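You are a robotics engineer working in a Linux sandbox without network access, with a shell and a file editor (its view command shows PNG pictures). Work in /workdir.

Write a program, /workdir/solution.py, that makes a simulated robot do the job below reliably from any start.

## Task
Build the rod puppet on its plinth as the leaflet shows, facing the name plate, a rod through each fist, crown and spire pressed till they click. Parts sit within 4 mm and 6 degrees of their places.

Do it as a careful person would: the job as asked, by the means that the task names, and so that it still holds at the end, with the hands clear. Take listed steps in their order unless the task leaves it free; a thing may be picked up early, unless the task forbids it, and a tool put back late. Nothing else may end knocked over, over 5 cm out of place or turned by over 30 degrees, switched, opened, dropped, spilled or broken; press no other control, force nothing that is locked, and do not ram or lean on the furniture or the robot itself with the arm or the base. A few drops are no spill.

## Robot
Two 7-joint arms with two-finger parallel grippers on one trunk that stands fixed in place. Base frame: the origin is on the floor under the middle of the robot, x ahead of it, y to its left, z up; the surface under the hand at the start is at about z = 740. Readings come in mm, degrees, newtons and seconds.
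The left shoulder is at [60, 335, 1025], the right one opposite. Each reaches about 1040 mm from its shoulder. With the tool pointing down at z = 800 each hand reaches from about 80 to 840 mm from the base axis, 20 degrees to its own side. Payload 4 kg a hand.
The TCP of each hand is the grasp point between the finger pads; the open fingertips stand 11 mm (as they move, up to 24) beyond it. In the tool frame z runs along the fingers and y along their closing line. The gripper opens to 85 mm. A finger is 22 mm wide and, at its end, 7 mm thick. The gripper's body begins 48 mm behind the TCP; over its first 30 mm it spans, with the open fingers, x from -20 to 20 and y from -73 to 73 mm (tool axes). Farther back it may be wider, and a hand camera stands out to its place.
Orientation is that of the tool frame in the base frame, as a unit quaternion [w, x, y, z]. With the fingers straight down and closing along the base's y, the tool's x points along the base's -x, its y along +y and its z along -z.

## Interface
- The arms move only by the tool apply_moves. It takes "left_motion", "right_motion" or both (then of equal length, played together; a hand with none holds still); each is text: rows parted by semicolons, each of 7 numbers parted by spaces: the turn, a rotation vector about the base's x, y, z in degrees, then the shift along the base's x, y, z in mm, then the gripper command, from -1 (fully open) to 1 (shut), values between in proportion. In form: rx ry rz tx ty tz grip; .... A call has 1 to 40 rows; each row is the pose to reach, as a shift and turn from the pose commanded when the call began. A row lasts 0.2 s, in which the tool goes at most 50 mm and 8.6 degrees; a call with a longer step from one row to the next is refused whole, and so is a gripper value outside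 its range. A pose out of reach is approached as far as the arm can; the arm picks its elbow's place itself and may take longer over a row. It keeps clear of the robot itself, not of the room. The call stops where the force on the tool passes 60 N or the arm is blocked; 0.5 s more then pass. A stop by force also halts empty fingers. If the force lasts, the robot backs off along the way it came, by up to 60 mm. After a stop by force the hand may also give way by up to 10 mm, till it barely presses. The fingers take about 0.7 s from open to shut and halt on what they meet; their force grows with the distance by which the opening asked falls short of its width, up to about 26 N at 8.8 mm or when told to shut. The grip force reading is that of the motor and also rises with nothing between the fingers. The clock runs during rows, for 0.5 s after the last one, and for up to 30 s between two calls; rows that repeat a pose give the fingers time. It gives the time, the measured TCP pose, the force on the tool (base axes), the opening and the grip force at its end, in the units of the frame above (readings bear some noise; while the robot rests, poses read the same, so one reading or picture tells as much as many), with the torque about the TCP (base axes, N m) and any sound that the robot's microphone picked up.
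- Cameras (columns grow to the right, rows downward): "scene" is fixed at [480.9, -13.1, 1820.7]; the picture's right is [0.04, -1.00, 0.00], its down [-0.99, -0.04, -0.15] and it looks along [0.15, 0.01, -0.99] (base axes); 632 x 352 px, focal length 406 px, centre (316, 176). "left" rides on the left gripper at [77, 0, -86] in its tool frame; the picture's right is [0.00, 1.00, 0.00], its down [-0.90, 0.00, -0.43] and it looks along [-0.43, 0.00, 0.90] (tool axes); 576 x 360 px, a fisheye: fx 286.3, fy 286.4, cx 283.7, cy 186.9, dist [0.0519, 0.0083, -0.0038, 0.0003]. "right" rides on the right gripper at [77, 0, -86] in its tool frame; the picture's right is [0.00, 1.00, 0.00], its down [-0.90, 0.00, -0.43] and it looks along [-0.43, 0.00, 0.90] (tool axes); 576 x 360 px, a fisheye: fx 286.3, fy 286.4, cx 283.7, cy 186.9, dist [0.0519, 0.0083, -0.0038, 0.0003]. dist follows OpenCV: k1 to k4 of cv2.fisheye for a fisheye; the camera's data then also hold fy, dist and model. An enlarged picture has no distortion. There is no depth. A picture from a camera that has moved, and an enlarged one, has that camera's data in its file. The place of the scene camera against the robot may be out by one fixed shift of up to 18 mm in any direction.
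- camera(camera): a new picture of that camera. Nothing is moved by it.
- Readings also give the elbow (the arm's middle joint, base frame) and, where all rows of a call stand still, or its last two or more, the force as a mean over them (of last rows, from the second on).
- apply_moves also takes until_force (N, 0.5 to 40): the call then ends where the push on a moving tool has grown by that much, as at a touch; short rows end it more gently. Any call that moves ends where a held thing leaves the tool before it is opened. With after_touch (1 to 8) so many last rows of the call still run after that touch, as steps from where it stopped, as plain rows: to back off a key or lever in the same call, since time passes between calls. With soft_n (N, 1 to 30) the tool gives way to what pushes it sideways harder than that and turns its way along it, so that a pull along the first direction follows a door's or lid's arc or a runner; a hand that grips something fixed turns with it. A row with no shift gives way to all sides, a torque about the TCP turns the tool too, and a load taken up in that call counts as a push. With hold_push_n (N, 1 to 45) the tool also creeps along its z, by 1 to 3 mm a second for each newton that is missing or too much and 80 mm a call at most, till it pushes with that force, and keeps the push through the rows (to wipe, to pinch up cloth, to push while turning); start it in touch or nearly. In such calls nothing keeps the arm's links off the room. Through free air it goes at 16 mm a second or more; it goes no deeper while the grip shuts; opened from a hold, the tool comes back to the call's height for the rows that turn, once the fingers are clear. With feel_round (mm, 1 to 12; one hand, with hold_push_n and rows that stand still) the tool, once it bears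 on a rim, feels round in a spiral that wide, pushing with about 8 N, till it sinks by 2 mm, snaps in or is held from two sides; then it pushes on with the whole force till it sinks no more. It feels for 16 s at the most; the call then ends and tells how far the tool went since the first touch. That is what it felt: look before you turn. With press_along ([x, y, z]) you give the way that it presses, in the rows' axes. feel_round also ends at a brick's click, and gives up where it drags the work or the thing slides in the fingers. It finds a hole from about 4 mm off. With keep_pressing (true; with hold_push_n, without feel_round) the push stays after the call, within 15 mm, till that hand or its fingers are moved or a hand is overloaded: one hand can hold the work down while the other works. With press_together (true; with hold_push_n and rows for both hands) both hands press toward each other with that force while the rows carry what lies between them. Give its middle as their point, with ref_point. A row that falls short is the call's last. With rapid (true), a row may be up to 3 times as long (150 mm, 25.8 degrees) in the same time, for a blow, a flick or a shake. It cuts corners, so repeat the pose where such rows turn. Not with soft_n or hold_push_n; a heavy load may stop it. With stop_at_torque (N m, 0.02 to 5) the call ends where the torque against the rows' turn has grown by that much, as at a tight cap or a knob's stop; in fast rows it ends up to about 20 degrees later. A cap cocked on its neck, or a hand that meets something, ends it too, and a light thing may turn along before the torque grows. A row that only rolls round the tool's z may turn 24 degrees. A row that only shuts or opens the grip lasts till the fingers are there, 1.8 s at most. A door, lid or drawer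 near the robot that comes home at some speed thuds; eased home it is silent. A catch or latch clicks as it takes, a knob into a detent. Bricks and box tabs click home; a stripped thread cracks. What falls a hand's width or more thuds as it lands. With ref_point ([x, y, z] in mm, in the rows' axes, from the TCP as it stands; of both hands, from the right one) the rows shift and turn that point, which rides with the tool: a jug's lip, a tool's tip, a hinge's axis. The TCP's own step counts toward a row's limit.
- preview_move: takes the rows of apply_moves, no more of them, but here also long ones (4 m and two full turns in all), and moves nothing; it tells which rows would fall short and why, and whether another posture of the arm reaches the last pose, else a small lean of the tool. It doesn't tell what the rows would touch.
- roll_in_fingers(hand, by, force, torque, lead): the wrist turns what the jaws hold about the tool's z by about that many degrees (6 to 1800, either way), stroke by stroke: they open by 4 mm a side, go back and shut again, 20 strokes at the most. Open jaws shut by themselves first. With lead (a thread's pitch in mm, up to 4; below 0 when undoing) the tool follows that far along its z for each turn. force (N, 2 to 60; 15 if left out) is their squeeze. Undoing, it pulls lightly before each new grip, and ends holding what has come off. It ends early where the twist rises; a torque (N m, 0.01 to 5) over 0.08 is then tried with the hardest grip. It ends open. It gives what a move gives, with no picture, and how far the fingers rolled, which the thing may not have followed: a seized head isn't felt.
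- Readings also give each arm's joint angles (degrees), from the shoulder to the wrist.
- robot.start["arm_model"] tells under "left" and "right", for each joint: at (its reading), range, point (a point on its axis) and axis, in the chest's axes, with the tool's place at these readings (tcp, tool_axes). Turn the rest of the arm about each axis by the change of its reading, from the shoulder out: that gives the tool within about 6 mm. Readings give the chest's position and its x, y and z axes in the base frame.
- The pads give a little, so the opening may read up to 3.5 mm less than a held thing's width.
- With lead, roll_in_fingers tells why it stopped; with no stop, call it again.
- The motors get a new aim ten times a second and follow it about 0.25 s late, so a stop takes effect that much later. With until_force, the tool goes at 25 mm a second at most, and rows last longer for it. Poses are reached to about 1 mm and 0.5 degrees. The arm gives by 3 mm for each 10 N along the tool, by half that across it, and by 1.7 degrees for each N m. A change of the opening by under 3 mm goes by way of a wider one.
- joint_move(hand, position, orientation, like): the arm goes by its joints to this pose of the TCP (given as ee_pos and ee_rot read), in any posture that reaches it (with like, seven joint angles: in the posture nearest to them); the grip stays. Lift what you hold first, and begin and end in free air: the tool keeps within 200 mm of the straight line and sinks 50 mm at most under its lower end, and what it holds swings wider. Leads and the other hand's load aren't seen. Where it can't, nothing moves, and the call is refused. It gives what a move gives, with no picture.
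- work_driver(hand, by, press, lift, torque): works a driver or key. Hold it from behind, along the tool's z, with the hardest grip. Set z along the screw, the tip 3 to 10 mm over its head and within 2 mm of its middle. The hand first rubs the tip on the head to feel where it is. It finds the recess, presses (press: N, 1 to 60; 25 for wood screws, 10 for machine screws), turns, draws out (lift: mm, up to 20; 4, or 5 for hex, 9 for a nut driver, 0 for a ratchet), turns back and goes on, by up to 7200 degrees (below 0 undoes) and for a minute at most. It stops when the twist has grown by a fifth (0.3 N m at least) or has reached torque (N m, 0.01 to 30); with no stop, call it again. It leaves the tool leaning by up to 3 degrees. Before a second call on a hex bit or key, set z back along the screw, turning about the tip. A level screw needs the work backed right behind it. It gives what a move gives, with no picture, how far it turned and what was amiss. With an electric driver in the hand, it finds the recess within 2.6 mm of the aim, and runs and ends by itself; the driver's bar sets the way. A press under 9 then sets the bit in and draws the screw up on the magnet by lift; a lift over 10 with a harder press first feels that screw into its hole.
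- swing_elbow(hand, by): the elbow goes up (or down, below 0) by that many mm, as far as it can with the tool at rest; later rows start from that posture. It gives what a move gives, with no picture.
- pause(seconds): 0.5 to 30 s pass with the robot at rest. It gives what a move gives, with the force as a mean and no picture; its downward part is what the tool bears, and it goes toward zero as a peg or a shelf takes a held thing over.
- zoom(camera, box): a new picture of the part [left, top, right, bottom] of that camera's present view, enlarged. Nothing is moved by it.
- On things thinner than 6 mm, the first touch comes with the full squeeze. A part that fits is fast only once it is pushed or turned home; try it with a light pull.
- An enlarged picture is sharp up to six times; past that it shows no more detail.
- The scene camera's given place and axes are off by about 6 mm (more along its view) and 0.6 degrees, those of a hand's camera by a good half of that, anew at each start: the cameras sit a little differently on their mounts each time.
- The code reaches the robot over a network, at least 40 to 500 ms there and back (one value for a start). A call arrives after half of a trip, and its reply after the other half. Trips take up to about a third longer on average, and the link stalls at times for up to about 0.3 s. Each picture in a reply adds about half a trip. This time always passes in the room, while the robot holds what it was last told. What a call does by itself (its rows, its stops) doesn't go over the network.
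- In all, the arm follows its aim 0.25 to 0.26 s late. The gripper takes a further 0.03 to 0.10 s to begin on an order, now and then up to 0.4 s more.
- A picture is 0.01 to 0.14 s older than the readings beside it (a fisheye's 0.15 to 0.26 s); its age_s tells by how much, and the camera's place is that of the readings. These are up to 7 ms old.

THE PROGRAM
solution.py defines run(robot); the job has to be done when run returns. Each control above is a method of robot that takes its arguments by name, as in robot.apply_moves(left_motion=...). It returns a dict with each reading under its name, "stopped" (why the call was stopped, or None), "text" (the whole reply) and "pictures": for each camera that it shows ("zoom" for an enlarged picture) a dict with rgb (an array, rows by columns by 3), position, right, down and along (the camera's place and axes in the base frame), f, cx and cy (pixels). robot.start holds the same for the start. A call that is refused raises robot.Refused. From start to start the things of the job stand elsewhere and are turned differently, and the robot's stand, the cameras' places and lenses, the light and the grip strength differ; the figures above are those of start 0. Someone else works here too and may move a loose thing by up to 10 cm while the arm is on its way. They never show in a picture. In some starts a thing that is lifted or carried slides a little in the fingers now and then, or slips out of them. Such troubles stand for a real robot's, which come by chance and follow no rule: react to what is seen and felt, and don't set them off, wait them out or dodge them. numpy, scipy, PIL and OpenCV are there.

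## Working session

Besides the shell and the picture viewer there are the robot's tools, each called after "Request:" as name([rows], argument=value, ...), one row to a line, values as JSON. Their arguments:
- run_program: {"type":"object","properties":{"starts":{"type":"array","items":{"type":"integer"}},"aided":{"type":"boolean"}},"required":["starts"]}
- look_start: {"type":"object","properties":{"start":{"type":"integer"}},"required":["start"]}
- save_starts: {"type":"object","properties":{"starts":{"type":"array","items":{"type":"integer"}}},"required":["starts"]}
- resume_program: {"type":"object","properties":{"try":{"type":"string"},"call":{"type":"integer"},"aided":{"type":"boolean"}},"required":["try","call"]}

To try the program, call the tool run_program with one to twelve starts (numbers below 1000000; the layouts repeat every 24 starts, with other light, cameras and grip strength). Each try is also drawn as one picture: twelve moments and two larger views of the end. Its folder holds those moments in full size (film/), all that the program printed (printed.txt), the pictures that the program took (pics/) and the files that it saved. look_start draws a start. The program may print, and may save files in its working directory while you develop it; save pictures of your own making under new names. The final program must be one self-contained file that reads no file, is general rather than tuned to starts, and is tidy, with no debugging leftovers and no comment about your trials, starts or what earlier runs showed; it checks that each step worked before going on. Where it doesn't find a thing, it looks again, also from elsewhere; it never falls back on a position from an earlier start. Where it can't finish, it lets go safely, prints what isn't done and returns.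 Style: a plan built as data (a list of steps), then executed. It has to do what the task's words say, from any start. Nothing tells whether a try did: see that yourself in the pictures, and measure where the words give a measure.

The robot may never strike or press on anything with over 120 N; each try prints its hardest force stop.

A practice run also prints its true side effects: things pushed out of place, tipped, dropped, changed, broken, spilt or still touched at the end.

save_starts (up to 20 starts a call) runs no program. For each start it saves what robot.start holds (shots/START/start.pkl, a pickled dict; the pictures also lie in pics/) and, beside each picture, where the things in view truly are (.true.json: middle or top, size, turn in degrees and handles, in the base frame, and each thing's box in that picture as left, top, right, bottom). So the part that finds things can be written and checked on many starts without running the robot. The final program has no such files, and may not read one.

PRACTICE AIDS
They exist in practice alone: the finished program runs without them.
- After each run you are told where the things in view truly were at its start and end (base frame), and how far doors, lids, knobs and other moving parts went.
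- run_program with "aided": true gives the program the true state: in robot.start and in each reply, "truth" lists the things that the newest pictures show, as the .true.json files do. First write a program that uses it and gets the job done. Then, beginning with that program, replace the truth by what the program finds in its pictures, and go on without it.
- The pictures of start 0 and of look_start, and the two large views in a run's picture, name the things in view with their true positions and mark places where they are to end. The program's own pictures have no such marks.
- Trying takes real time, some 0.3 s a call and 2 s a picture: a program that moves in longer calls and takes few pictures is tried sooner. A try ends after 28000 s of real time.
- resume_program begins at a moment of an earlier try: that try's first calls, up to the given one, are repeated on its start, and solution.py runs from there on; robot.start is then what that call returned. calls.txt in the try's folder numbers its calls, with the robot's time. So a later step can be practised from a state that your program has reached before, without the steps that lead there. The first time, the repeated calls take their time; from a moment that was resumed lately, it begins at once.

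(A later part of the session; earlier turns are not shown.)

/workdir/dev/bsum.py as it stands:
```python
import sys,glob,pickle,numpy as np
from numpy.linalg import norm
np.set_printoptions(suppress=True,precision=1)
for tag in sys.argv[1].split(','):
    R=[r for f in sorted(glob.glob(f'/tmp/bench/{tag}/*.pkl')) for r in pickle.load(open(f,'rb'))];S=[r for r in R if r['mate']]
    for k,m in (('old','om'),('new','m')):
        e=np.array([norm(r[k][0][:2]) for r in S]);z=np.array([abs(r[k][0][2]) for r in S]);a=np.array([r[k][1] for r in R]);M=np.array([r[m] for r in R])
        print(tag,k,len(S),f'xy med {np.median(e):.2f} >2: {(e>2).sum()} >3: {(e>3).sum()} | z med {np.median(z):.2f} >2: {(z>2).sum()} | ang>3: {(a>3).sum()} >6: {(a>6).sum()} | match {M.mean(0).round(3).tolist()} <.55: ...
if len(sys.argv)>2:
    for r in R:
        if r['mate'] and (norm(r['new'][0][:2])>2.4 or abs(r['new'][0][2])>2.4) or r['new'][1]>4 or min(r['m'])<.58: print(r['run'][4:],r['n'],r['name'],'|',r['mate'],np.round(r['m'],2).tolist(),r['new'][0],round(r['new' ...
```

```bash
cd /workdir; sed -n 346,680p src/95_work.py
```

```text
        if not len(spots):
            raise NoWay(f"there is no room to lay the {part.name} down")
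        turns = rot(Z * self.rng.uniform(0, 360, (1500, 1))) @ np.tile(rests(shape), (5, 1, 1))
        places = spots[self.rng.integers(len(spots), size=len(turns))] - turns @ shape.centre
        drops = self.rng.choice([0, 0, 10, 25], len(turns))
        places[:, 2] = TABLE_Z + drops - (turns[:, 2] @ shape.cloud.T).min(1)
        at = pose(places, turns) @ inv(hand.hold)
        ways = np.stack([shifted(at, 45 * Z), at, backed(at, [BACK_OFF])[:, 0]], 1)
        costs = way_costs(hand, ways, [0, 20], [0, 20, BACK_OFF], np.full(len(ways), hand.width), self.others(part))
        hand.other.park(hand.spheres())
        best = hand.go(ways, costs + drops / 2 + norm(places - WORK_AREA, axis=1) / 60)
        hand.slide(shifted(ways[best, 1], 12 * Z), step=4, until_force=TOUCH)
        hand.slide(shifted(hand.aim, -20 * Z), step=1, until_force=TOUCH)
        hand.let_go()

    # Fitting a part

    def rest(self, step):
        """The step's seat on what carries it, as that stands now."""
        carrier = self.bodies[step.mate] if step.tenon else self.plinth
        return carrier.pose @ inv(SEATS[carrier.name]) @ step.seat

    def anchor(self, body, scale=1.0):
        """Takes a built part to rest on its seat, and tells how far its play may have taken it from there."""
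        if body is self.plinth:
            return spread([1.5, 1.5, 0.5], [0.1, 0.1, 0.5]) * scale
        step = STEPS[body.name]
        aside, above = norm(step.position[:2]), step.position[2]
        body.pose = pose(self.rest(step)[:3, 3], body.pose[:3, :3])
        if body.shape is CENTRE_ROD:
            body.riders = [b for b in self.scene.built if b.shape in (TORSO, COLLAR) and b.pose is not None]
        for rider in body.riders:
            T = body.pose @ inv(step.seat) @ SEATS[rider.name]
            rider.pose = pose(T[:3, 3], rot(swing(rider.pose[:3, 2], T[:3, 2])) @ rider.pose[:3, :3])
        return spread([0.6 + above / 150 + aside / 60] * 2 + [0.5 + aside / 80], scale * np.array([1.5, 1.5, 4]),
                      arm=body.centre - body.pose[:3, 3])

    def entry(self, step, mate):
        """The pose at which the part's tip just meets its mate as that stands now."""
        met = mate.pose @ inv(SEATS[mate.name]) @ shifted(step.seat, step.through[mate.name] * Z)
        spun = self.bodies[step.name].pose if step.shape.round else self.seat(step)
        return met if step.tenon else pose(met[:3, 3], rot(swing(spun[:3, 2], Z)) @ spun[:3, :3])

    def goal(self, step, mate):
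        """The pose at which the part sits in its mate, with the mate drawn straight as far as it is loose."""
        T, seat = self.entry(step, mate) @ pose(-step.through[mate.name] * Z), self.seat(step)
        if step.tenon:
            return turned(T, Z * rotvec(seat[:3, :3] @ T[:3, :3].T)[2], mate.pose[:3, 3])
        return T if step.clicks else shifted(T, (seat - T)[:3, 3] * [1, 1, 0])

    def sight(self, step, hand, mate, scale, earlier=()):
        """Measures the load against its mate.  Gives the views and the doubt that is left, in mm."""
        part, gate = hand.load, place(self.entry(step, mate), step.tip)
        views = [*earlier, *self.scene.pictures(extent(part, mate, self.plinth),
                                                np.vstack([box_round(p, 32, 70) for p in (gate, place(part.pose, step.tip))]))]
        if scale >= 1:
            self.scene.seek_load(hand, views)
        fits = self.scene.locate({part: in_hand(hand, scale), **{b: self.anchor(b, scale) for b in (mate, self.plinth)}}, views)
        for body in (part, mate):
            if fits[body].match < self.seen_well and fits[body].length > 30:
                raise (Trouble if body is part else Lost)(f"the {body.name} can't be made out")
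        errors = fits[part].errors_at(place(part.pose, step.tip)) - fits[mate].errors_at(gate)
        return views, norm(errors[:2], 2)

    def way_on(self, step, hand):
        """The hand's spheres as they are now, with its load seated, and drawn back from there."""
        down = Z * (self.seat(step) - hand.load.pose)[2, 3]
        return moved(pose([0 * Z, down, down - BACK_OFF * hand.tool[:3, 2]]), hand.spheres(loaded=False))

    def line_up(self, step, hand, mate, twice):
        """Brings the load's tip close over the place where it enters the mate."""
        for scale, height in ((1, CLOSE), (0.6, NEAR), (0.4, NEAR), (0.4, NEAR)):
            views, doubt = self.sight(step, hand, mate, scale)
            wanted = self.entry(step, mate) @ pose(height * Z)
            miss, turn = place(wanted, step.tip) - place(hand.load.pose, step.tip), gap(wanted, hand.load.pose)[1]
            if norm(miss[:2]) < 2 + doubt and abs(miss[2]) < 15 and turn < 2.5:
                break
            if turn > 6 and np.isinf(self.placings_as_held(step, hand)[1].min()):
                raise Trouble(f"the {step.name} has turned in the fingers")
            hand.carry(wanted, step=3, until_force=step.touch)
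            views = ()
        for again in (twice, False):
            if again or doubt > (0.27 if step.tenon else 0.45):
                sights = [(body, place(self.entry(step, mate), step.tip)) for body in (hand.load, mate)]
                with contextlib.suppress(NoWay):
                    self.watch(hand.other, sights, self.way_on(step, hand))
                views, doubt = self.sight(step, hand, mate, 0.7, views)
                doubt *= 0.7
        hand.carry(self.entry(step, mate) @ pose(NEAR * Z), step=2, until_force=step.touch)

    def lower(self, hand, target, step, idle, slack, force):
        """Lowers the load to a pose, giving way to what pushes it aside.  Tells whether it came within
        the slack of it, and by how much it gave way."""
        give = np.zeros(3)
        for _ in range(6):
            stopped = hand.carry(shifted(target, give), step=step, until_force=force)["stopped"]
            if not stopped or hand.load.pose[2, 3] - target[2, 3] < slack:
                return True, give
            hand.rest()
            side = (hand.force - idle) * [1, 1, 0]
            if norm(side) < 2.2 or norm(give) > 4:
                break
            give = give + unit(side) * np.clip(0.2 * norm(side), 0.6, 1.5)
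            hand.slide(shifted(hand.aim, 0.5 * Z + unit(side) * 0.6), step=1)
            step = min(step, 2)
        return False, give

    def enter(self, step, hand, mate):
        """Gets the load's tip into the mate; gives the force on the free hand and how far it was led aside."""
        for attempt, tap in enumerate(np.array(TAPS)):
            self.line_up(step, hand, mate, attempt == 1)
            entry = shifted(self.entry(step, mate), tap)
            hand.carry(entry @ pose(2 * Z), step=1, until_force=step.touch)
            hand.rest()
            idle, depth = hand.force, 4 if step.clicks else ENTRY
            done, give = self.lower(hand, entry @ pose(-depth * Z), 0.55, idle, 1.3, step.touch)
            if done and step.tenon:
                self.sight(step, hand, mate, 1)
                entry = self.entry(step, mate)
                sunk = place(hand.load.pose, step.tip) - place(entry, step.tip)
                done, give = sunk[2] < -3 and norm(sunk[:2]) < 2, sunk * [1, 1, 0] - tap
            if done:
                return idle, tap + give
            hand.carry(entry @ pose(NEAR * Z), step=2)
        raise Trouble(f"the {step.name} doesn't go into the {mate.name}")

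    def press(self, step, hand, goal):
        """Presses the load home till it clicks."""
        for force in CLICK_FORCES:
            if not hand.clicked:
                hand.carry(shifted(goal, -(3 + 0.8 * force) * Z), step=0.9, until_force=force)
                hand.slide(pose(hand.tool[:3, 3] + 2 * Z, hand.aim[:3, :3]), step=2)
        if hand.clicked:
            self.clicked.add(step.name)

    def settle(self, step, hand, goal, idle):
        """Takes the load the last of its way; where it sticks, looks, sets it straight and pushes harder."""
        if step.clicks:
            return self.press(step, hand, goal)
        for force in (step.touch, 5, 8):
            beyond = 2 if step.tenon else 4
            self.lower(hand, shifted(goal, -beyond * Z), 0.7, idle, beyond + 1.5, force)
            if (hand.load.pose - goal)[2, 3] > 1.5:
                self.sight(step, hand, self.bodies[step.mate], 1)
                goal = self.goal(step, self.bodies[step.mate])
            if (rise := (hand.load.pose - goal)[2, 3]) <= 1.5:
                return
            hand.carry(shifted(goal, rise * Z), step=1, until_force=force)
        if rise > 12:
            raise Trouble(f"the {step.name} sticks above its seat")

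    def insert(self, step, hand):
        """Lowers the load from over its seat, through all its mates, until it rests."""
        heights = [rise + CLOSE for rise in step.through.values()][1:] + [0]
        for name, height in zip(step.through, heights):
            mate = self.bodies[name]
            idle, give = self.enter(step, hand, mate)
            goal = shifted(self.goal(step, mate), give * (name == "plinth" or step.tenon or step.clicks))
            if (hand.load.pose - goal)[2, 3] > height + 12:
                goal = shifted(goal, self.lower(hand, shifted(goal, (height or 7) * Z), 4, idle, 5, step.touch)[1])
        self.settle(step, hand, goal, idle)

    def fit_part(self, step, hand):
        """Carries the load to the puppet, fits it and lets go."""
        part = hand.load
        ways, costs = self.placings_as_held(step, hand)
        best, spheres = self.best_way(hand, ways, costs := self.varied(costs))
        there = Body(part.name, part.shape, ways[best, 0] @ hand.hold)
        sights = [(there, place(there.pose, step.tip))]
        sights += [(self.bodies[name], place(self.seat(step), step.tip + rise * Z)) for name, rise in step.through.items()]
        self.watch(hand.other, sights, spheres[:, :len(hand.spheres(loaded=False))], (ways[best, 0] @ hand.camera.mount)[:3, 3])
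        top = ways[self.scene.go(hand, ways, costs), 0, 2, 3]
        try:
            self.insert(step, hand)
        except Trouble:
            up = shifted(hand.aim, Z * max(top - hand.aim[2, 3], 0))
            if not hand.load or hand.slide(up, step=5, until_force=10)["stopped"]:
                hand.let_go(20)
            raise
        hand.let_go()

    # Checking

    def placed(self, step):
        """Whether a part for the step stands in its mate; if so, it becomes the step's part."""
        part = self.bodies[step.name]
        for found in self.scene.loose:
            if found.shape is step.shape and np.all(np.less(offset(step.shape, found.pose, self.seat(step)), (12, 25))):
                part.pose, found.pose = found.pose, part.pose
                return True
        return False

    def sits(self, step, height=4.0, turn=6.0):
        """Whether a part that stands in its mate is far enough down and turned rightly."""
        T = self.bodies[step.name].pose
        return (T is not None and self.bodies[step.mate].pose is not None and (T - self.rest(step))[2, 3] < height
                and (step.shape.round or abs(rotvec(T[:3, :3] @ self.seat(step)[:3, :3].T)[2]) < turn))

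    def home(self, step, *limits):
        return self.sits(step, *limits) and (step.name in self.clicked or not step.clicks)

    def check(self, step):
        """Looks whether the part that was let go stands in its mate."""
        part, mate = self.bodies[step.name], self.bodies[next(iter(step.through))]
        views = self.scene.pictures(extent(part, mate, self.plinth), extent(part, margin=20))
        spreads = {part: spread([1.5, 1.5, 2], 2.5), **{body: self.anchor(body) for body in (mate, self.plinth)}}
        if (self.scene.locate(spreads, views)[part].match < self.seen_well
                or np.any(np.greater(offset(step.shape, part.pose, self.seat(step)), (12, 25)))):
            raise Lost(f"the {step.name} doesn't stand in its place")

    def adjust(self, step):
        """Takes hold of a part where it stands, turns it straight and pushes it home."""
        part, (tools, widths, own) = self.bodies[step.name], grasps(step.shape)
        offers = {hand: pick_ways(hand, part, 0, tools, widths, self.scene.known) for hand in self.hands}
        own = self.varied(own + step.tenon * leverage(tools))[:, None]
        hand = min(offers, key=lambda h: np.min(offers[h][1] + own))
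        ways, costs = offers[hand]
        grasp, width = self.approach(hand, part, ways, widths, costs + own)
        if self.home(step, *WELL):
            return
        self.grip(hand, part, grasp, width)
        try:
            hand.rest()
            idle, T = hand.force, part.pose
            turn = 0 if step.shape.round else rotvec(self.seat(step)[:3, :3] @ T[:3, :3].T)[2]
            hand.carry(T := turned(T, Z * turn, T[:3, 3]), step=1, until_force=6)
            self.settle(step, hand, shifted(T, Z * min((self.rest(step) - T)[2, 3], 0)), idle)
        finally:
            hand.let_go()
        self.check(step)

    def inspect(self):
        """Measures the whole puppet from all the sides that the hands can get to, and forgets the
        parts that aren't there.  The centre rod is hidden by then."""
        views, built = [], self.scene.built
        for azimuth, elevation in ((-55, -25), (-5, -35)):
            for hand in self.hands:
                views += self.scene.visit(hand, place(self.plinth.pose, 150 * Z), azimuth, elevation, extent(*built),
                                          extent(self.plinth, *built), distance=330)
        spreads = {body: spread([1.5, 1.5, 0.7], [1.5, 1.5, 3]) for body in built if body.shape is not CENTRE_ROD}
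        fits = self.scene.locate({self.plinth: self.anchor(self.plinth), **spreads}, views)
        for body in spreads:
            if fits[body].match < FOUND and fits[body].length > 300:
                body.pose = None

    # Going through the plan

    def attempt(self, step):
        if not self.placed(step) or self.doubts == 3 and not self.sits(step):
            built = [body.name for body in (self.plinth, *self.scene.built) if body.pose is not None]
            if not set(step.through) <= set(built) or any(STEPS[name].covers(step) for name in built[1:]):
                raise NoWay(f"the seat of the {step.name} isn't ready for it")
            hand = next((h for h in self.hands if h.load), None) or self.pick(step)
            if hand.load.name != step.name:
                raise Stuck(f"the {hand.load.name} has to wait")
            self.fit_part(step, self.relay(step, hand))
            self.check(step)
        for _ in range(2):
            if not self.home(step, *WELL):
                with contextlib.suppress(NoWay):
                    self.adjust(step)
        if not self.sits(step) or not self.home(step) and self.doubts < 2:
            raise Trouble(f"the {step.name} isn't home")

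    def recover(self, due):
        """Gets ready for a new attempt after the troubles that there have been."""
        if NoWay in self.troubles:
            self.scene.park_both()
        for hand in self.hands:
            if hand.load and (Stuck in self.troubles or self.doubts == 6):
                self.set_down(hand)
                self.troubles.add(Lost)
            hand.open()
        if Lost in self.troubles:
            self.scene.survey([(step.shape, step.seat) for step in due])
        self.troubles.clear()

    def carry_out(self, goal):
        """Does a step, and again any earlier one whose part comes off meanwhile.  After a trouble it
        looks again and tries another way."""
        steps, failures = PLAN[:PLAN.index(goal) + 1], Counter()
        while due := [step for step in steps if self.bodies[step.name] not in self.scene.built]:
            step, self.doubts = due[0], failures[due[0].name]
            if self.doubts == ATTEMPTS:
                raise Trouble(f"the {step.name} couldn't be fitted")
            try:
                if self.troubles:
                    self.recover(due)
                else:
                    self.attempt(step)
                    self.scene.built.append(self.bodies[step.name])
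            except self.setbacks as trouble:
                print(f"{step.name}: {trouble}")
                self.troubles.add(type(trouble))
                failures[step.name] += 1
        self.doubts = 0
        try:
            self.put_trays_back()
        except self.setbacks as trouble:
            self.troubles.add(type(trouble))

    def finish(self):
        """Looks the puppet over, and does those steps again whose parts have moved since."""
        self.inspect()
        self.scene.built = [body for body in self.scene.built if self.sits(STEPS[body.name], 3, 4.5)]
        self.carry_out(PLAN[-1])

    def undone(self):
        return [step.name for step in PLAN if self.bodies[step.name] not in self.scene.built or not self.home(step)]

    def stand_clear(self):
        """Lays down what is still held, puts the trays back and takes both hands away."""
        for hand in self.hands * 3:
            with contextlib.suppress(*self.setbacks):
                if hand.load:
                    self.set_down(hand)
        with contextlib.suppress(*self.setbacks):
            self.put_trays_back()
        for hand in self.hands * 2:
            with contextlib.suppress(*self.setbacks):
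                hand.park()


def run(robot):
    builder = Builder(robot)
    try:
        for step in PLAN:
            builder.carry_out(step)
        builder.finish()
    except builder.setbacks as trouble:
        print(f"Stopped, as {trouble}.")
    finally:
        builder.stand_clear()
    undone = builder.undone()
    print("Not done: " + ", ".join(undone) if undone else "The puppet is built.")
```

```bash
cd /workdir; cat src/60_scene.py
```

```text
# ------------------------------------------------------------------------------------------- scene

UNSEEN = Shape([block(750, -50, 330, 560, TABLE_Z, 990, WOOD), block(1000, -100, 150, 330, TABLE_Z, 1130, WOOD)], cell=15)
FOUND, SEEN_WELL, GONE = 0.45, 0.55, -0.55

# How a load may slip: drops, each with a turn about the tool's axes, and the spread of shift and turn round each.
SLIPS = [(list(itertools.product((0, 10, 20, 30), [0], (0, -18, 18, -36, 36), [0])), [4, 1, 4], [2, 6, 2]),
         (list(itertools.product([0], (0, -17, 17, -34, 34), [0], (0, -17, 17, -34, 34))), [2, 1.5, 2], [7, 7, 7])]


def box_round(point, half, height=40):
    return point + np.array(list(itertools.product((-half, half), (-half, half), (-height / 2, height / 2))))


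def extent(*bodies, margin=8):
    return np.vstack([place(body.pose, body.shape.cloud) + side * margin for body in bodies for side in (-1, 1)])


def standing(shape):
    """How far a thing that stands upright may be from a first guess."""
    return spread([2 * shape.cell, 2 * shape.cell, 1], [0.3, 0.3, 2])


def on_table(T):
    return pose([*T[:2, 3], TABLE_Z], rot(swing(T[:3, 2], Z)) @ T[:3, :3])


def ground(part):
    """Sets a part right on the table or a tray if it is nearly there."""
    for rise in place(part.pose, part.shape.cloud)[:, 2].min() - TABLE_Z - np.array([0, TRAY_HEIGHT]):
        if abs(rise) < 2.8:
            part.pose = shifted(part.pose, -rise * Z)


def overlaps(shape, T, bodies):
    points = place(T, shape.surface[0][:100])
    return any(np.mean(body.distance(points) < 2) > 0.4 for body in bodies)


class Scene:
    """Both hands, and all that their cameras have shown of the things on the table."""

    def __init__(self, robot, parts):
        self.parts = parts
        self.plinth, self.leaflet = Body("plinth", PLINTH), Body("leaflet", LEAFLET)
        self.trays = [Body("limb tray", LIMB_TRAY), Body("body tray", BODY_TRAY)]
        self.unseen = Body("what hasn't been seen", UNSEEN, np.eye(4))
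        self.things = [self.plinth, self.leaflet, *self.trays, *parts]
        self.built, self.table, self.surveys = [], None, 0
        self.hands = [Hand(robot, side, self.things + [self.unseen]) for side in ("left", "right")]
        self.hands[0].other, self.hands[1].other = self.hands[::-1]

    @property
    def known(self):
        return [b for b in self.things if b.pose is not None]

    @property
    def loose(self):
        return [b for b in self.known if b in self.parts and b not in self.built + [hand.load for hand in self.hands]]

    def pictures(self, *boxes):
        """New views from both hands, enlarged to hold each of these sets of points."""
        self.hands[0].rest()
        return [view for box in boxes for hand in self.hands if (view := hand.camera.view(box))]

    def riders(self, tray):
        """The parts that a tray carries."""
        return [b for b in self.loose if b.centre[2] > TABLE_Z + TRAY_HEIGHT + 3
                and np.all(abs(place(inv(tray.pose), b.centre))[:2] < tray.shape.high[:2])]

    def locate(self, spreads, views):
        """Fits bodies to views, and notes how the loads among them sit in the fingers.  A body that
        matches poorly stays where it was thought to be."""
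        before = {body: body.pose for body in self.known}
        fits = fit(spreads, views, self.known, play=1.5)
        for body in spreads:
            for member in body.group if fits[body].match < FOUND else ():
                member.pose = before[member]
        for part in set(self.built) & set(before) - {member for body in spreads for member in body.group}:
            part.pose = self.plinth.pose @ inv(before[self.plinth]) @ part.pose
        for hand in self.hands:
            if hand.load in spreads:
                hand.hold = inv(hand.tool) @ hand.load.pose
        return fits

    def seek_load(self, hand, views):
        """Finds a load anew that may have slid down between the pads or swung about them, or else twisted."""
        part, axes, rng = hand.load, hand.tool[:3, :3], np.random.default_rng(0)
        others = [b for b in self.known if b is not part]
        evidence = Evidence(views, others, self.table)
        pivot = place(hand.tool, np.vstack([hand.pinched(part.shape, part.pose), 10 * Z]).mean(0))
        down = axes[:, 1] * axes[2, 1] - Z
        best = evidence.weigh(part, [part.pose], spread([2, 0.5, 2], [1, 3, 1], axes, part.centre - pivot), 1.5)
        for moves, shifts, turns in SLIPS:
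            if best.match > (0.9 if part.shape in (CENTRE_ROD, HAND_ROD) and moves is SLIPS[0][0] else 0.74):
                return
            root, scored = spread(shifts, turns, axes, part.centre - pivot), []
            for drop, *turn in moves:
                trial = Body(part.name, part.shape, shifted(turned(part.pose, axes @ turn, pivot), down * drop))
                change, score = coarse_fit([(trial, view) for view in views], [trial, *others], root, rng)
                scored.append((score, nudged(trial.pose, change, trial.centre)))
            poses = [T for _, T in sorted(scored, key=lambda pair: -pair[0]) if hand.spans(part.shape, T)][:3]
            slid = evidence.weigh(part, poses, root / 2, 1.5)
            if slid.quality > best.quality and hand.spans(part.shape, slid.pose):
                way = norm(place(slid.pose - part.pose, part.shape.landmarks), axis=1).mean()
                if slid.match > best.match + 0.03 + 0.1 * way / part.shape.radius:
                    best, part.pose, hand.hold = slid, slid.pose, inv(hand.tool) @ slid.pose

    def missed(self, views, bodies):
        """Those of the bodies whose places these views show empty."""
        def gone(body):
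            evidence = Evidence(showing(views, body, 5), [b for b in self.known if b is not body])
            trial = Body(body.name, body.shape, body.pose)
            return (evidence.agreement(body.shape, body.pose[None])[0] < GONE
                    and fit({trial: standing(body.shape)}, evidence.views, evidence.known)[trial].match < 0.7)

        return [body for body in bodies if gone(body)]

    def park_both(self):
        """Parks both hands, in whichever order they get past each other."""
        for hand in self.hands + self.hands[:1]:
            with contextlib.suppress(NoWay):
                hand.park()

    def go(self, hand, ways, costs, margin=MARGIN, avoid=None):
        """Takes a hand to the start of the cheapest way; a free other hand makes room if need be."""
        try:
            return hand.go(ways, costs, margin, avoid)
        except NoWay:
            if hand.other.load:
                raise
        hand.other.park()
        return hand.go(ways, costs, margin, avoid)

    @staticmethod
    def _pictures(hand, *boxes):
        hand.rest()
        return [view for box in boxes if (view := hand.camera.view(box))]

    def visit(self, hand, point, azimuth, elevation, *boxes, distance=440):
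        """Views from about this direction, whole (None) or enlarged; none if it is out of reach."""
        azimuth, elevation = azimuth * hand.chain.outward + 17 * math.sin(2 * self.surveys), elevation + self.surveys
        turns = np.array([0, -10, 10, -25, 25])
        poses = hand.viewpoints(point, heading(azimuth + turns, elevation), [distance, distance + 40])
        try:
            hand.go(poses[:, None], np.repeat(abs(turns) / 25, len(poses) // len(turns)), margin=10)
        except NoWay:
            return []
        return self._pictures(hand, *boxes)

    def survey(self, seats_in_use=()):
        """Looks at the whole table, from other places each time, and finds every loose thing anew."""
        middle, views = box_round(WORK_AREA, 170), []
        sides = {hand: WORK_AREA + 300 * hand.chain.outward * Y for hand in self.hands}
        for hand in self.hands:
            views += self.visit(hand, sides[hand], -12, -52, None)
        for hand in self.hands:
            views += self.visit(hand, WORK_AREA, -60, -55, None, middle)
            views += self.visit(hand, WORK_AREA, 0, -84, None, middle, box_round(sides[hand], 170))
            views += self.visit(hand, WORK_AREA, 5, -48, None, middle)
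            views += self.visit(hand, sides[hand], -12, -52, box_round(sides[hand], 190))
        self.surveys += 1
        if self.table is None:
            for hand in self.hands:
                hand.camera.balance(views)
            self.table = Evidence(views, []).table_sides()
        self.built = [part for part in self.built if part.pose is not None]
        loose = [part for part in self.parts if part not in self.built and all(part is not h.load for h in self.hands)]
        before = {body: body.pose for body in self.things}
        seen_before = [(body.shape, body.pose) for body in self.known]
        seats = {part: inv(self.plinth.pose) @ part.pose for part in self.built}
        for body in (self.plinth, self.leaflet, *self.trays, *loose, *seats):
            body.pose = None
        self._find([self.plinth], views, seen_before, 4 if self.unseen.pose is not None else 0.5)
        if self.plinth.pose is None:
            for body in self.things:
                body.pose = before[body]
            raise Lost("the plinth wasn't found")
        for part, seat in seats.items():
            part.pose = self.plinth.pose @ seat
        self._follow_turns(views)
        for part in self.missed(views, [b for b in self.built if b.shape is not CENTRE_ROD or len(self.built) < 3]):
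            self.built.remove(part)
            loose.append(part)
            part.pose = None
        if self.unseen.pose is not None:
            self._calibrate(views, (4, 1.5))
        self._find([self.leaflet, *self.trays], views, seen_before)
        views += self._tray_views({part: before[part] for part in loose})
        homes = [(shape, tray.pose @ pose(home)) for shape, (holder, places) in HOMES.items() for home in places
                 for tray in self.trays if tray.shape is holder and tray.pose is not None]
        self._find(loose, views, seen_before + homes + [(shape, self.plinth.pose @ seat) for shape, seat in seats_in_use])
        for body in (self.leaflet, *self.trays):
            if body.pose is None and self.unseen.pose is not None:
                raise Lost(f"the {body.name} wasn't found")
            if body.pose is None:
                body.pose = before[body]
        if self.unseen.pose is not None:
            self.unseen.pose = None
            self._calibrate(views + self._close_ups(), (2.5, 1))

    def _tray_views(self, loose):
        """Views of the trays that may carry these parts.  The hands keep clear of the parts' last places."""
        views = []
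        for part, last in loose.items():
            part.pose = last
        for tray in self.trays:
            if tray.pose is not None and any(HOMES.get(part.shape, [None])[0] is tray.shape for part in loose):
                hand = max(self.hands, key=lambda h: h.chain.outward * tray.centre[1])
                for azimuth, elevation in ((0, -80), (30, -55), (-45, -55)):
                    views += self.visit(hand, tray.centre, azimuth, elevation, box_round(tray.centre, 150))
        for part in loose:
            part.pose = None
        return views

    def _follow_turns(self, views):
        """Finds how far each built part has turned about its foot, together with all that hangs on it."""
        for part in self.built:
            if not part.shape.round and (seen := showing(views, part, 5)):
                part.riders = [b for b in self.built if STEPS[b.name].hangs_on(part.name)]
                self.locate({part: spread(0.6, [0.5, 0.5, 7], arm=part.centre - part.pose[:3, 3])}, seen)
                part.riders = ()

    def _close_ups(self):
        """Near views of the plinth from both hands, each turned another way."""
        views, top = [], place(self.plinth.pose, PLINTH.cloud)
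        for hand in self.hands:
            point = self.plinth.pose[:3, 3]
            views += self.visit(hand, point, 0, -82, top, distance=210)
            with contextlib.suppress(NoWay):
                hand.go(turned(hand.tool, np.outer([100, -100, 70, -70], Z), point)[:, None], [0, 0, 2, 2], margin=15)
                views += self._pictures(hand, top)
            views += self.visit(hand, point, -45, -50, top, distance=220)
            hand.park()
        return views

    def _find(self, bodies, views, expected, play=0.5):
        """Finds bodies, the large ones first: where they are expected, else standing anywhere, else lying anyhow."""
        for searching in (False, True):
            for body in sorted(bodies, key=lambda b: -b.shape.bulk):
                hints = [T for shape, T in expected if shape is body.shape and not overlaps(shape, T, self.known)]
                if body.pose is not None or not (searching or hints):
                    continue
                evidence = Evidence(views, self.known, self.table)
                best = evidence.weigh(body, hints, standing(body.shape), play)
                if searching:
                    best = max(best, self._seek(evidence, body, hints, play))
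                if best.sure or searching and best.quality > FOUND:
                    upended = body.shape in (BELT, CENTRE_ROD) and best.pose[2, 2] < 0
                    body.pose = best.pose @ turned(np.eye(4), X * 180 * upended, body.shape.centre)
                    if body in self.trays:
                        body.pose = on_table(body.pose)
                    elif body in self.parts:
                        ground(body)

    def _seek(self, evidence, body, hints, play):
        """The best place for a body in the parts of the table that show its colours."""
        best, shape = Find(), body.shape
        upright, lying = evidence.leads(shape, True), evidence.leads(shape, False)
        for _ in range(6):
            best = max(best, self._fit_standing(evidence, body, next(upright, ()), play))
            if body in self.parts and not best.sure:
                poses, hints = [*next(lying, ()), *evidence.climb(shape, np.reshape(hints, (-1, 4, 4)), ANY_WAY)], []
                fallen = evidence.polish(body, evidence.weigh(body, poses, spread(2, 5)), spread(1.5, 4))
                best = fallen if fallen.quality > best.quality + 0.04 else best
            if best.sure or best.quality > (0.6 if body in self.parts else FOUND):
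                break
        return best

    def _fit_standing(self, evidence, body, poses, play):
        shape = body.shape
        if body is self.plinth or body in self.trays:
            poses = [*poses[:2], *(turned(T, Z * 180, place(T, shape.centre)) for T in poses[:1])]
        best = evidence.weigh(body, poses, standing(shape), play)
        if body not in self.parts or best.quality > FOUND:
            best = evidence.polish(body, best, standing(shape), play)
        if best.quality and (body is self.plinth or body in self.trays):
            either = best.pose, turned(best.pose, Z * 180, place(best.pose, shape.centre))
            best = evidence.weigh(body, [max(either, key=lambda T: self._rightness(evidence, shape, T, play))],
                                  standing(shape), play)
        return best

    @staticmethod
    def _rightness(evidence, shape, T, play):
        """How well a board is turned: the plinth shows it by its holes and plate, a tray by its load."""
        board = Body("", shape, T)
        if shape is PLINTH:
            return fit({board: standing(shape)}, showing(evidence.views, board), evidence.known, play)[board].match
        return sum(evidence.agreement(part, T @ pose(places)).sum() for part, (tray, places) in HOMES.items() if tray is shape)

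    def _calibrate(self, views, doubts):
        """Corrects the cameras' places so that all views agree on the plinth."""
        others = [b for b in self.known if b is not self.plinth]
        for doubt in doubts:
            sightings = []
            for view in showing(views, self.plinth):
                alone = Body("plinth", PLINTH, self.plinth.pose)
                found = fit({alone: spread([doubt] * 3, [doubt / 4] * 3)}, [view], others)[alone]
                sightings.append((view, alone.pose, found))
            calibrate(self.plinth, sightings)
            for view in views:
                view.pose = view.given @ view.camera.correction
```

```bash
cd /workdir; cat src/55_hand.py; cat dev/par.sh dev/smoke.py; python3 dev/bsum.py st2 | tail -8
```

```text
# ------------------------------------------------------------------------------------------- hands

WORK_AREA = np.array([660, -70, 760.0])
WIDE_BERTH, NARROW_BERTH = (28.0, 0.2), (14.0, 0.05)
RETREATS = ((120, 0), (120, 120), (0, 120), (220, 0), (50, 50), (220, 120))
SWEEPS = np.array([1, 1, 0.7, 0.8, 0.5, 0.5, 0.35])
LINKS, LINK_RADIUS = 12, 55.0
MARGIN, EMPTY = 3.0, 2.5


class Hand:
    """One arm with its gripper and camera."""

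    def __init__(self, robot, side, things):
        self.robot, self.side, self.things = robot, side, things
        self.chain = Chain(robot.start["arm_model"][side], np.array(robot.start["chest position"]))
        self.other = self.load = self.hold = None
        self.clicked, self.rng = False, np.random.default_rng(0)
        self.read(robot.start)
        self.aim, self.lag, self.opening = self.tool, np.zeros(3), 85.0
        self.camera = Camera(self)

    def read(self, reply):
        w, x, y, z = reply[f"{self.side}_ee_rot"]
        self.tool = pose(reply[f"{self.side}_ee_pos"], Rotation.from_quat([x, y, z, w]).as_matrix())
        self.q = np.array(reply[f"{self.side}_joint angles"], float)
        self.force = np.array(reply[f"{self.side}_force"], float)
        self.width = reply[f"{self.side}_width"]
        if self.load:
            self.load.pose = self.tool @ self.hold

    def call(self, control, **arguments):
        reply = control(**arguments)
        self.other.read(reply)
        self.read(reply)
        self.clicked |= any(sound in str(reply.get("heard")) for sound in ("snap", "click"))
        for hand in (self, self.other):
            if hand.load and hand.width < EMPTY:
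                lost, hand.load, hand.aim = hand.load, None, hand.tool
                lost.pose = None
                raise Lost(f"the {lost.name} slipped out of the fingers")
        return reply

    def rest(self, seconds=0.5):
        return self.call(self.robot.pause, seconds=seconds)

    def pinched(self, shape, T):
        """The points of a shape at this pose that lie between the pads, in the tool's frame."""
        points = place(inv(self.tool) @ T, shape.surface[0][:3000])
        return points[(abs(points[:, 0]) < 12) & (abs(points[:, 2] - finger_end(self.width) + 18) < 19)]

    def spans(self, shape, T):
        """Whether a shape at this pose just fills the gap between the pads."""
        y = self.pinched(shape, T)[:, 1]
        return all(abs(np.max(side * y, initial=-9) - self.width / 2 - 0.8) < 3.5 for side in (-1, 1))

    @property
    def obstacles(self):
        return [b for b in self.things if b.pose is not None and b is not self.load and b is not self.other.load]

    def spheres(self, q=None, tool=None, loaded=True):
        """The spheres of arm, hand and load: as they are now, or in these postures."""
        if q is None:
            q, tool = self.q, self.tool
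        own, elbow, wrist = self.chain.forward(q)
        shares = np.linspace(0, 1, 7)[:, None]
        elbow, wrist = elbow[..., None, :], wrist[..., None, :]
        links = np.concatenate([self.chain.shoulder + shares[1:] * (elbow - self.chain.shoulder),
                                elbow + shares[1:] * (wrist - elbow)], -2)
        links = np.concatenate([links, np.full(links.shape[:-1] + (1,), LINK_RADIUS)], -1)
        carried = gripper(round(min(85, max(self.width, 0))))
        if self.load and loaded:
            cloud = self.load.shape.cloud
            cloud = cloud[::max(1, len(cloud) // 80)]
            carried = np.vstack([carried, np.c_[place(self.hold, cloud), np.full(len(cloud), 2.0)]])
        return np.concatenate([links, moved(own if tool is None else tool, carried)], -2)

    def clearance(self, q, tool=None):
        spheres = self.spheres(q, tool)
        return np.minimum.reduce([clearance(spheres, self.obstacles), apart(spheres, self.other.spheres()),
                                  apart(spheres[..., 6:, :], TRUNK)])

    def reaches(self, ways):
        """Whether the wrist is within the arm's length and well clear of things all along each way."""
        wrists = ways[..., :3, 3] - WRIST_TO_TCP * ways[..., :3, 2]
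        within = np.all(norm(wrists - self.chain.shoulder, axis=-1) < UPPER_LINK + LOWER_LINK - 8, 1)
        within[within] = clearance(wrists[within], self.obstacles, 80.0) > LINK_RADIUS + 16
        return within

    def efforts(self, ways):
        """For each way (a few tool poses) and posture: what it costs, and the joint angles along it."""
        q = self.chain.postures(ways)
        elbow = self.chain.forward(q)[1]
        cost = self.chain.strain(q) + np.tile((SWIVELS - 15) / 70, 2) ** 2
        cost += np.clip(120 - bounds_clearance(elbow), 0, None) / 40
        cost[(bounds_clearance(elbow) < 70) | (elbow[..., 1] * self.chain.outward < 60) | (elbow[..., 2] < 960)] = np.inf
        steps = abs(np.diff(q, axis=1, append=q[:, -1:])).max((1, 3))
        return np.where(steps < 50, cost.max(1), np.inf), np.swapaxes(q, 1, 2)

    def choices(self, ways, costs, margin, avoid=None):
        """The ways whose start is clear by the margin and whose arm is clear all along, the cheapest
        first: their number, and the joint angles and spheres along them."""
        costs = np.where(self.reaches(ways), costs, np.inf)
        rows = np.argsort(costs)[:min(1500, np.isfinite(costs).sum())]
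        if not len(rows):
            return
        effort, q = self.efforts(ways[rows])
        effort = effort + abs(q[:, :, 0] - self.q).max(-1) / 70 + costs[rows, None]
        order = np.argsort(effort, axis=None)[:np.isfinite(effort).sum()]
        failures = np.zeros(len(rows))
        for i, k in zip(*np.unravel_index(order, effort.shape)):
            if failures[i] < 8:
                spheres = self.spheres(q[i, k], ways[rows[i]])
                if (avoid is not None and apart(spheres[:, LINKS:], avoid).min() < 0
                        or clearance(spheres[0, LINKS:], self.obstacles) < margin):
                    failures[i] = np.inf
                elif (clearance(spheres[:, :LINKS], self.obstacles).min() > 15 and apart(spheres[:, 6:], TRUNK).min() > 5
                      and (avoid is None or apart(spheres[:, :LINKS], avoid).min() > 0)):
                    failures[i] += 4
                    yield rows[i], q[i, k], spheres
                else:
                    failures[i] += 1

    def go(self, ways, costs=0.0, margin=MARGIN, avoid=None):
        """Goes to the start of the cheapest way that it can reach, and tells which that is."""
        other = self.other.spheres() + [0, 0, 0, margin]
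        choices = self.choices(ways, costs, margin, other if avoid is None else np.vstack([other, avoid]))
        tried = []
        for i, q, _ in itertools.islice(choices, 6):
            if max(gap(ways[i, 0], self.tool)) < 1.5 or self._travel(ways[i, 0], q[0], *WIDE_BERTH):
                return i
            tried.append((i, q))
        for i, q in tried[:3]:
            if self._travel(ways[i, 0], q[0], *NARROW_BERTH):
                return i
        raise NoWay(f"the {self.side} hand finds no clear way")

    def park(self, avoid=None):
        """Goes up to its own side of the table."""
        outward = self.chain.outward
        poses = self.viewpoints(WORK_AREA + 330 * outward * Y, heading(np.array([-12, 10, -35]) * outward, -52), [440, 520])
        self.go(poses[:, None], margin=20, avoid=avoid)

    def _travel(self, target, goal, margin, slope):
        """Follows a clear route by the joints, in shorter legs where a long one is refused."""
        for longest in (150, 50, 20):
            route = self._route(goal, margin, slope)
            if route is None:
                return False
            with contextlib.suppress(self.robot.Refused):
                for q in [q for leg in zip(route, route[1:]) for q in self._halts(*leg, longest)][:-1]:
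                    self._joint_move(self.chain.forward(q)[0], q)
                self._joint_move(target, goal)
                return True
        return False

    def _halts(self, a, b, longest):
        """Postures on the way from a to b between which the tool goes nearly straight."""
        way = self.chain.forward(np.linspace(a, b, 20))[0][:, :3, 3]
        if (abs(b - a).max() <= longest and way[:, 2].min() > min(way[0, 2], way[-1, 2]) - 35
                and norm(way - np.linspace(way[0], way[-1], 20), axis=1).max() < 170):
            return [b]
        middle = max(np.linspace(a, b, 11)[4:7], key=lambda q: min(abs(q[5]), 25))
        return self._halts(a, middle, longest) + self._halts(middle, b, longest)

    def _lures(self, q, other, rng):
        """Postures towards which a route may leave its end q: drawn back and up, folded, and scattered."""
        end = self.chain.forward(q)[0]
        options = self.chain.postures(np.array([shifted(end, up * Z - back * end[:3, 2]) for up, back in RETREATS]))
        yield from options[np.arange(len(options)), norm(options - q, axis=-1).argmin(1)]
        while True:
            folded = np.where(rng.random(7) < 0.5, q, other) + rng.normal(size=7) * [20, 0, 20, 0, 10, 10, 10]
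            folded[[1, 3]] = rng.uniform([10, 35], [45, 100])
            yield folded
            yield (q + rng.random(7) * (other - q) + rng.normal(size=7) * rng.uniform(8, 35)
                   - rng.random() * np.array([0, 25, 0, 15, 0, 0, 0]))
            yield q + rng.normal(size=7) * 30

    def _route(self, goal, margin, slope):
        """Postures from here to the goal with straight ways between them, or None.  The ways are clear
        by the margin, and by less towards both ends.  Paths grow from both ends till two of them meet."""
        error = self.tool[:3, 3] - self.chain.forward(self.q)[0][:3, 3]
        ends, rooms = (self.tool, self.chain.forward(goal)[0]), (self.clearance(self.q, self.tool), self.clearance(goal))

        def advance(a, b):
            """The posture b if the way there is clear, else one well short of the obstacle, or None."""
            q = np.linspace(a, b, int(abs((b - a) * SWEEPS).max() / 1.2) + 3)
            tools = shifted(self.chain.forward(q)[0], error * np.exp(-abs(q - self.q).max(1, keepdims=True) / 20))
            need = np.minimum(margin, np.min([room - 2 + slope * norm((tools - end)[:, :3, 3], axis=1)
                                              for end, room in zip(ends, rooms)], 0))
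            for k in range(1, len(q), 12):
                blocked = self.clearance(q[k:k + 12], tools[k:k + 12]) < need[k:k + 12]
                if blocked.any():
                    return next(filter(self.chain.steady, q[3:int(0.8 * (k + blocked.argmax()))][::-1]), None)
            return b

        def grow(paths, target):
            path = min(paths, key=lambda path: norm((path[-1] - target) * SWEEPS))
            if (q := advance(path[-1], target)) is not None:
                paths.append([*path, q])
            return q

        def straightened(path):
            k = next((k for k in range(len(path) - 1, 1, -1) if advance(path[0], path[k]) is path[k]), 1)
            return path[:1] + (straightened(path[k:]) if len(path) > 1 else [])

        if advance(self.q, goal) is goal:
            return [self.q, goal]
        trees = [[self.q]], [[goal]]
        lures = [filter(self.chain.steady, self._lures(*pair, self.rng)) for pair in ((self.q, goal), (goal, self.q))]
        for side in (0, 1) * 130:
            q = grow(trees[side], next(lures[side]))
            if q is not None and grow(trees[1 - side], q) is q:
                return straightened(trees[0][-1] + trees[1][-1][-2::-1])
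        return None

    def _joint_move(self, target, q):
        x, y, z, w = Rotation.from_matrix(target[:3, :3]).as_quat().tolist()
        reply = self.call(self.robot.joint_move, hand=self.side, position=target[:3, 3].tolist(),
                          orientation=[w, x, y, z], like=q.tolist())
        self.aim = self.tool if reply["stopped"] else target
        self.lag = (self.tool - self.aim)[:3, 3] / 2
        if reply["stopped"]:
            raise Trouble(f"the {self.side} arm was stopped: {reply['stopped']}")

    def slide(self, target=None, opening=None, step=30.0, settle=1, insist=True, **options):
        """Moves the tool along a straight line, so many mm a row, and sets the fingers.  If it insists,
        a free other hand that is in the way has to make room."""
        start, target = self.aim, self.aim if target is None else target
        self.opening = self.opening if opening is None else float(np.clip(opening, 0, 85))
        distance, turn = gap(target, start)
        count = min(max(1, math.ceil(distance / step), math.ceil(turn / min(6, step))), 40 - settle)
        way = between(start, target, np.minimum(np.arange(1, count + settle + 1) / count, 1))
        rows = np.c_[rotvec(way[:, :3, :3] @ start[:3, :3].T), way[:, :3, 3] - start[:3, 3],
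                     np.full(len(way), 1 - self.opening / 42.5)]
        motion = "; ".join(" ".join(f"{v:.3f}" for v in row) for row in rows)
        reply = self.call(self.robot.apply_moves, **{f"{self.side}_motion": motion}, **options)
        self.aim = target
        if "out of reach" in reply["text"]:
            self.aim = self.tool
            if insist and "the other arm" in reply["text"] and not self.other.load:
                self.other.park()
                return self.slide(target, None, step, settle, False, **options)
            if not reply["stopped"] and gap(self.tool, target)[0] > 6:
                raise NoWay(f"the {self.side} arm falls short")
        elif "on the row's line" in (reply["stopped"] or "") and distance > 0.1:
            done = (self.tool[:3, 3] - start[:3, 3]) @ (target[:3, 3] - start[:3, 3]) / distance ** 2
            self.aim = between(start, target, [np.clip(done, 0, 1)])[0]
        elif reply["stopped"]:
            self.aim = self.tool
        else:
            self.lag = (self.lag + (self.tool - self.aim)[:3, 3]) / 2
        return reply

    def open(self):
        if self.opening < 85 and not self.load:
            self.slide(opening=85)

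    def let_go(self, least=0.0):
        """Opens the fingers a little and draws them back along themselves."""
        self.load = None
        self.slide(opening=max(self.width + FINGER_PLAY, least), settle=2)
        self.slide(backed(self.aim, [25])[0], step=4, settle=0, until_force=8)
        self.slide(backed(self.aim, [BACK_OFF - 25])[0], step=15)

    def carry(self, target, **options):
        """Moves the load along a straight line to this pose."""
        wanted = target @ inv(self.hold)
        return self.slide(pose(wanted[:3, 3] - self.lag, wanted[:3, :3] @ self.tool[:3, :3].T @ self.aim[:3, :3]), **options)

    def viewpoints(self, point, directions, distances, glances=(0,)):
        """Tool poses from which the camera sees a point clear of the fingers: at every roll, and
        looking past it sideways by these angles."""
        directions = np.reshape(directions, (-1, 1, 1, 3))
        rolls = rot(Z * np.arange(0, 360, 30.0)[:, None])[:, None] @ rot(np.outer(glances, Y)) @ rot(X * -14)
        eyes = point - directions * np.reshape(distances, (-1, 1, 1))
        return (pose(eyes, axes_from(directions, np.cross(directions, [0.01, 0, 1])) @ rolls.reshape(-1, 3, 3))
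                @ inv(self.camera.mount)).reshape(-1, 4, 4)


class Camera:
    """The camera that rides on a hand."""

    def __init__(self, hand):
        self.hand, self.lens = hand, hand.robot.start["pictures"][hand.side]
        self.mount = inv(hand.tool) @ camera_pose(self.lens)
        self.correction, self.colour_table = np.eye(4), None

    def balance(self, views):
        """Learns the camera's colours from the table top, the bluest of what it shows."""
        tones = np.vstack([v.table_tones() for v in views if v.camera is self])
        warmth = tones[:, 0] + tones[:, 1]
        self.colour_table = colour_table(np.median(tones[warmth < np.percentile(warmth, 20) + 0.07], 0))

    @property
    def pose(self):
        return self.hand.tool @ self.mount @ self.correction

    def screens(self):
        """The spheres of the robot that may stand in the way."""
        spheres = np.vstack([h.spheres(loaded=False) for h in (self.hand, self.hand.other)])
        return spheres[norm(spheres[:, :3] - self.pose[:3, 3], axis=1) > spheres[:, 3] + 25]

    def view(self, points=None):
        """A new view: of all, or enlarged to hold the points; None if they are out of sight."""
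        robot, side = self.hand.robot, self.hand.side
        if points is None:
            return View(robot.camera(camera=side)["pictures"][side], self, self.screens())
        size = np.array(self.lens["rgb"].shape[1::-1])
        pixels = to_pixels(self.lens, self.pose, points)
        if not np.all((pixels > 0) & (pixels < size), 1).any():
            return None
        low, high = np.clip(pixels.min(0) - 4, 0, size), np.clip(pixels.max(0) + 4, 0, size)
        half = np.maximum((high - low) / 2, size[0] / 14)
        middle = np.clip((low + high) / 2, half, size - half)
        box = np.rint([*middle - half, *middle + half]).astype(int).tolist()
        return View(robot.zoom(camera=side, box=box)["pictures"]["zoom"], self, self.screens())
#!/bin/bash
# usage: par.sh STEPS starts...
steps=$1; shift; cd /workdir; printf '%s\n' "$@" | xargs -P2 -I{} sh -c "timeout 500 python3 dev/smoke.py {} $steps > /tmp/sm{}.txt 2>&1"; for s in "$@"; do grep -v ^total /tmp/sm$s.txt | sed 's/-0 /0 /g; s/\[ /[/g; s/  */ /g; s/\.\]/]/g'; done
# plans the whole job on a kinematic robot with perfect vision
from real import *
import lib,traceback
n=int(sys.argv[1]);robot=Fake(n);b=Builder(robot);sc=b.scene;set_real(sc,n)
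def locate(spreads,views): return {x:Fit(1,100,np.eye(6),np.eye(6)*.1,x.centre) for x in spreads}
sc.locate=locate;sc.missed=lambda *a:[];sc.pictures=lambda *a:[]
sc.survey=lambda *a:None;sc.seek_load=lambda *a:None
Evidence.weigh=lambda s,b,P,*a:Find(1,1,1,P[0])
st=b.slide_tray
def slide(tray,T):log.append(f'TRAY {(T-tray.pose)[:2,3].round()} {rotvec(T[:3,:3]@tray.pose[:3,:3].T)[2]:.0f}');st(tray,T)
b.slide_tray=slide
for h in sc.hands: h.park()
log=[];b.troubles=set()
grip=b.grip
def g(hand,part,grasp,width,*a,**k):
    robot.grip=width;robot.r['heard']='snap';log.append(f"{hand.side[0]} at{grasp[:3,3].round(0)} z{grasp[:3,2].round(1)} y{grasp[:3,1].round(1)} w{width:.0f}".replace('. ',' ').replace('  ',' '));return grip(hand,part,grasp,width,*a,**k)
b.grip=g
lib.ATTEMPTS=3;b.check=lambda s:setattr(b.bodies[s.name],"pose",b.seat(s))
att=b.attempt
def attempt(step):
    try: att(step)
    except Trouble as e: print('   ',type(e).__name__,'>'.join(f'{f.name}:{f.lineno}' for f in traceback.extract_tb(e.__traceback__)[2:]));raise
b.attempt=attempt
_route=Hand._route;cnt=[0]
def route(h,goal,*a):
    t=time.time();r=_route(h,goal,*a);cnt[0]+=1
    if r is None or len(r)>2:
        pickle.dump(dict(n=n,side=h.side,goal=goal,a=a,r=r,t=time.time()-t,poses={x.name:x.pose for x in sc.things+[sc.unseen]},hands={x.side:(x.q,x.tool,x.width,x.load and x.load.name,x.hold) for x in sc.hands}),open(f'/tmp/routes/{n}_{sys.argv[2]}_{cnt[0]:03}.pkl','wb'))
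    return r
Hand._route=route
only=[int(a) for a in sys.argv[2].split(',')] if len(sys.argv)>2 else range(15)
for k,step in enumerate(PLAN):
    if k>max(only): break
    if k not in only:
        [h.park() for h in sc.hands if norm(h.tool[:2,3]-sc.plinth.pose[:2,3])<250];p=b.bodies[step.name];p.pose=b.seat(step);sc.built.append(p);continue
    t=time.time();t0=robot.r['time_s'];log.clear()
    try: b.carry_out(step)
    except Trouble as e:
        print('FAILED',e);p=b.bodies[step.name];p.pose=b.seat(step);sc.built.append(p)
        for h in sc.hands:h.load=None
    print(f"{n} {step.name:16} cpu {time.time()-t:3.0f} sim {robot.r['time_s']-t0:4.0f}",' | '.join(log),flush=True)
import resource;print('total',robot.r['time_s'],'cpu',time.process_time(),'mem',resource.getrusage(0).ru_maxrss//1024)
st2 old 288 xy med 0.87 >2: 53 >3: 29 | z med 0.60 >2: 36 | ang>3: 20 >6: 9 | match [0.758, 0.822] <.55: [11  5] <.65: [43 19] 
st2 new 288 xy med 0.73 >2: 27 >3: 8 | z med 0.52 >2: 14 | ang>3: 9 >6: 0 | match [0.782, 0.833] <.55: [4 3] <.65: [20 10] slid 25 t 8.2
```

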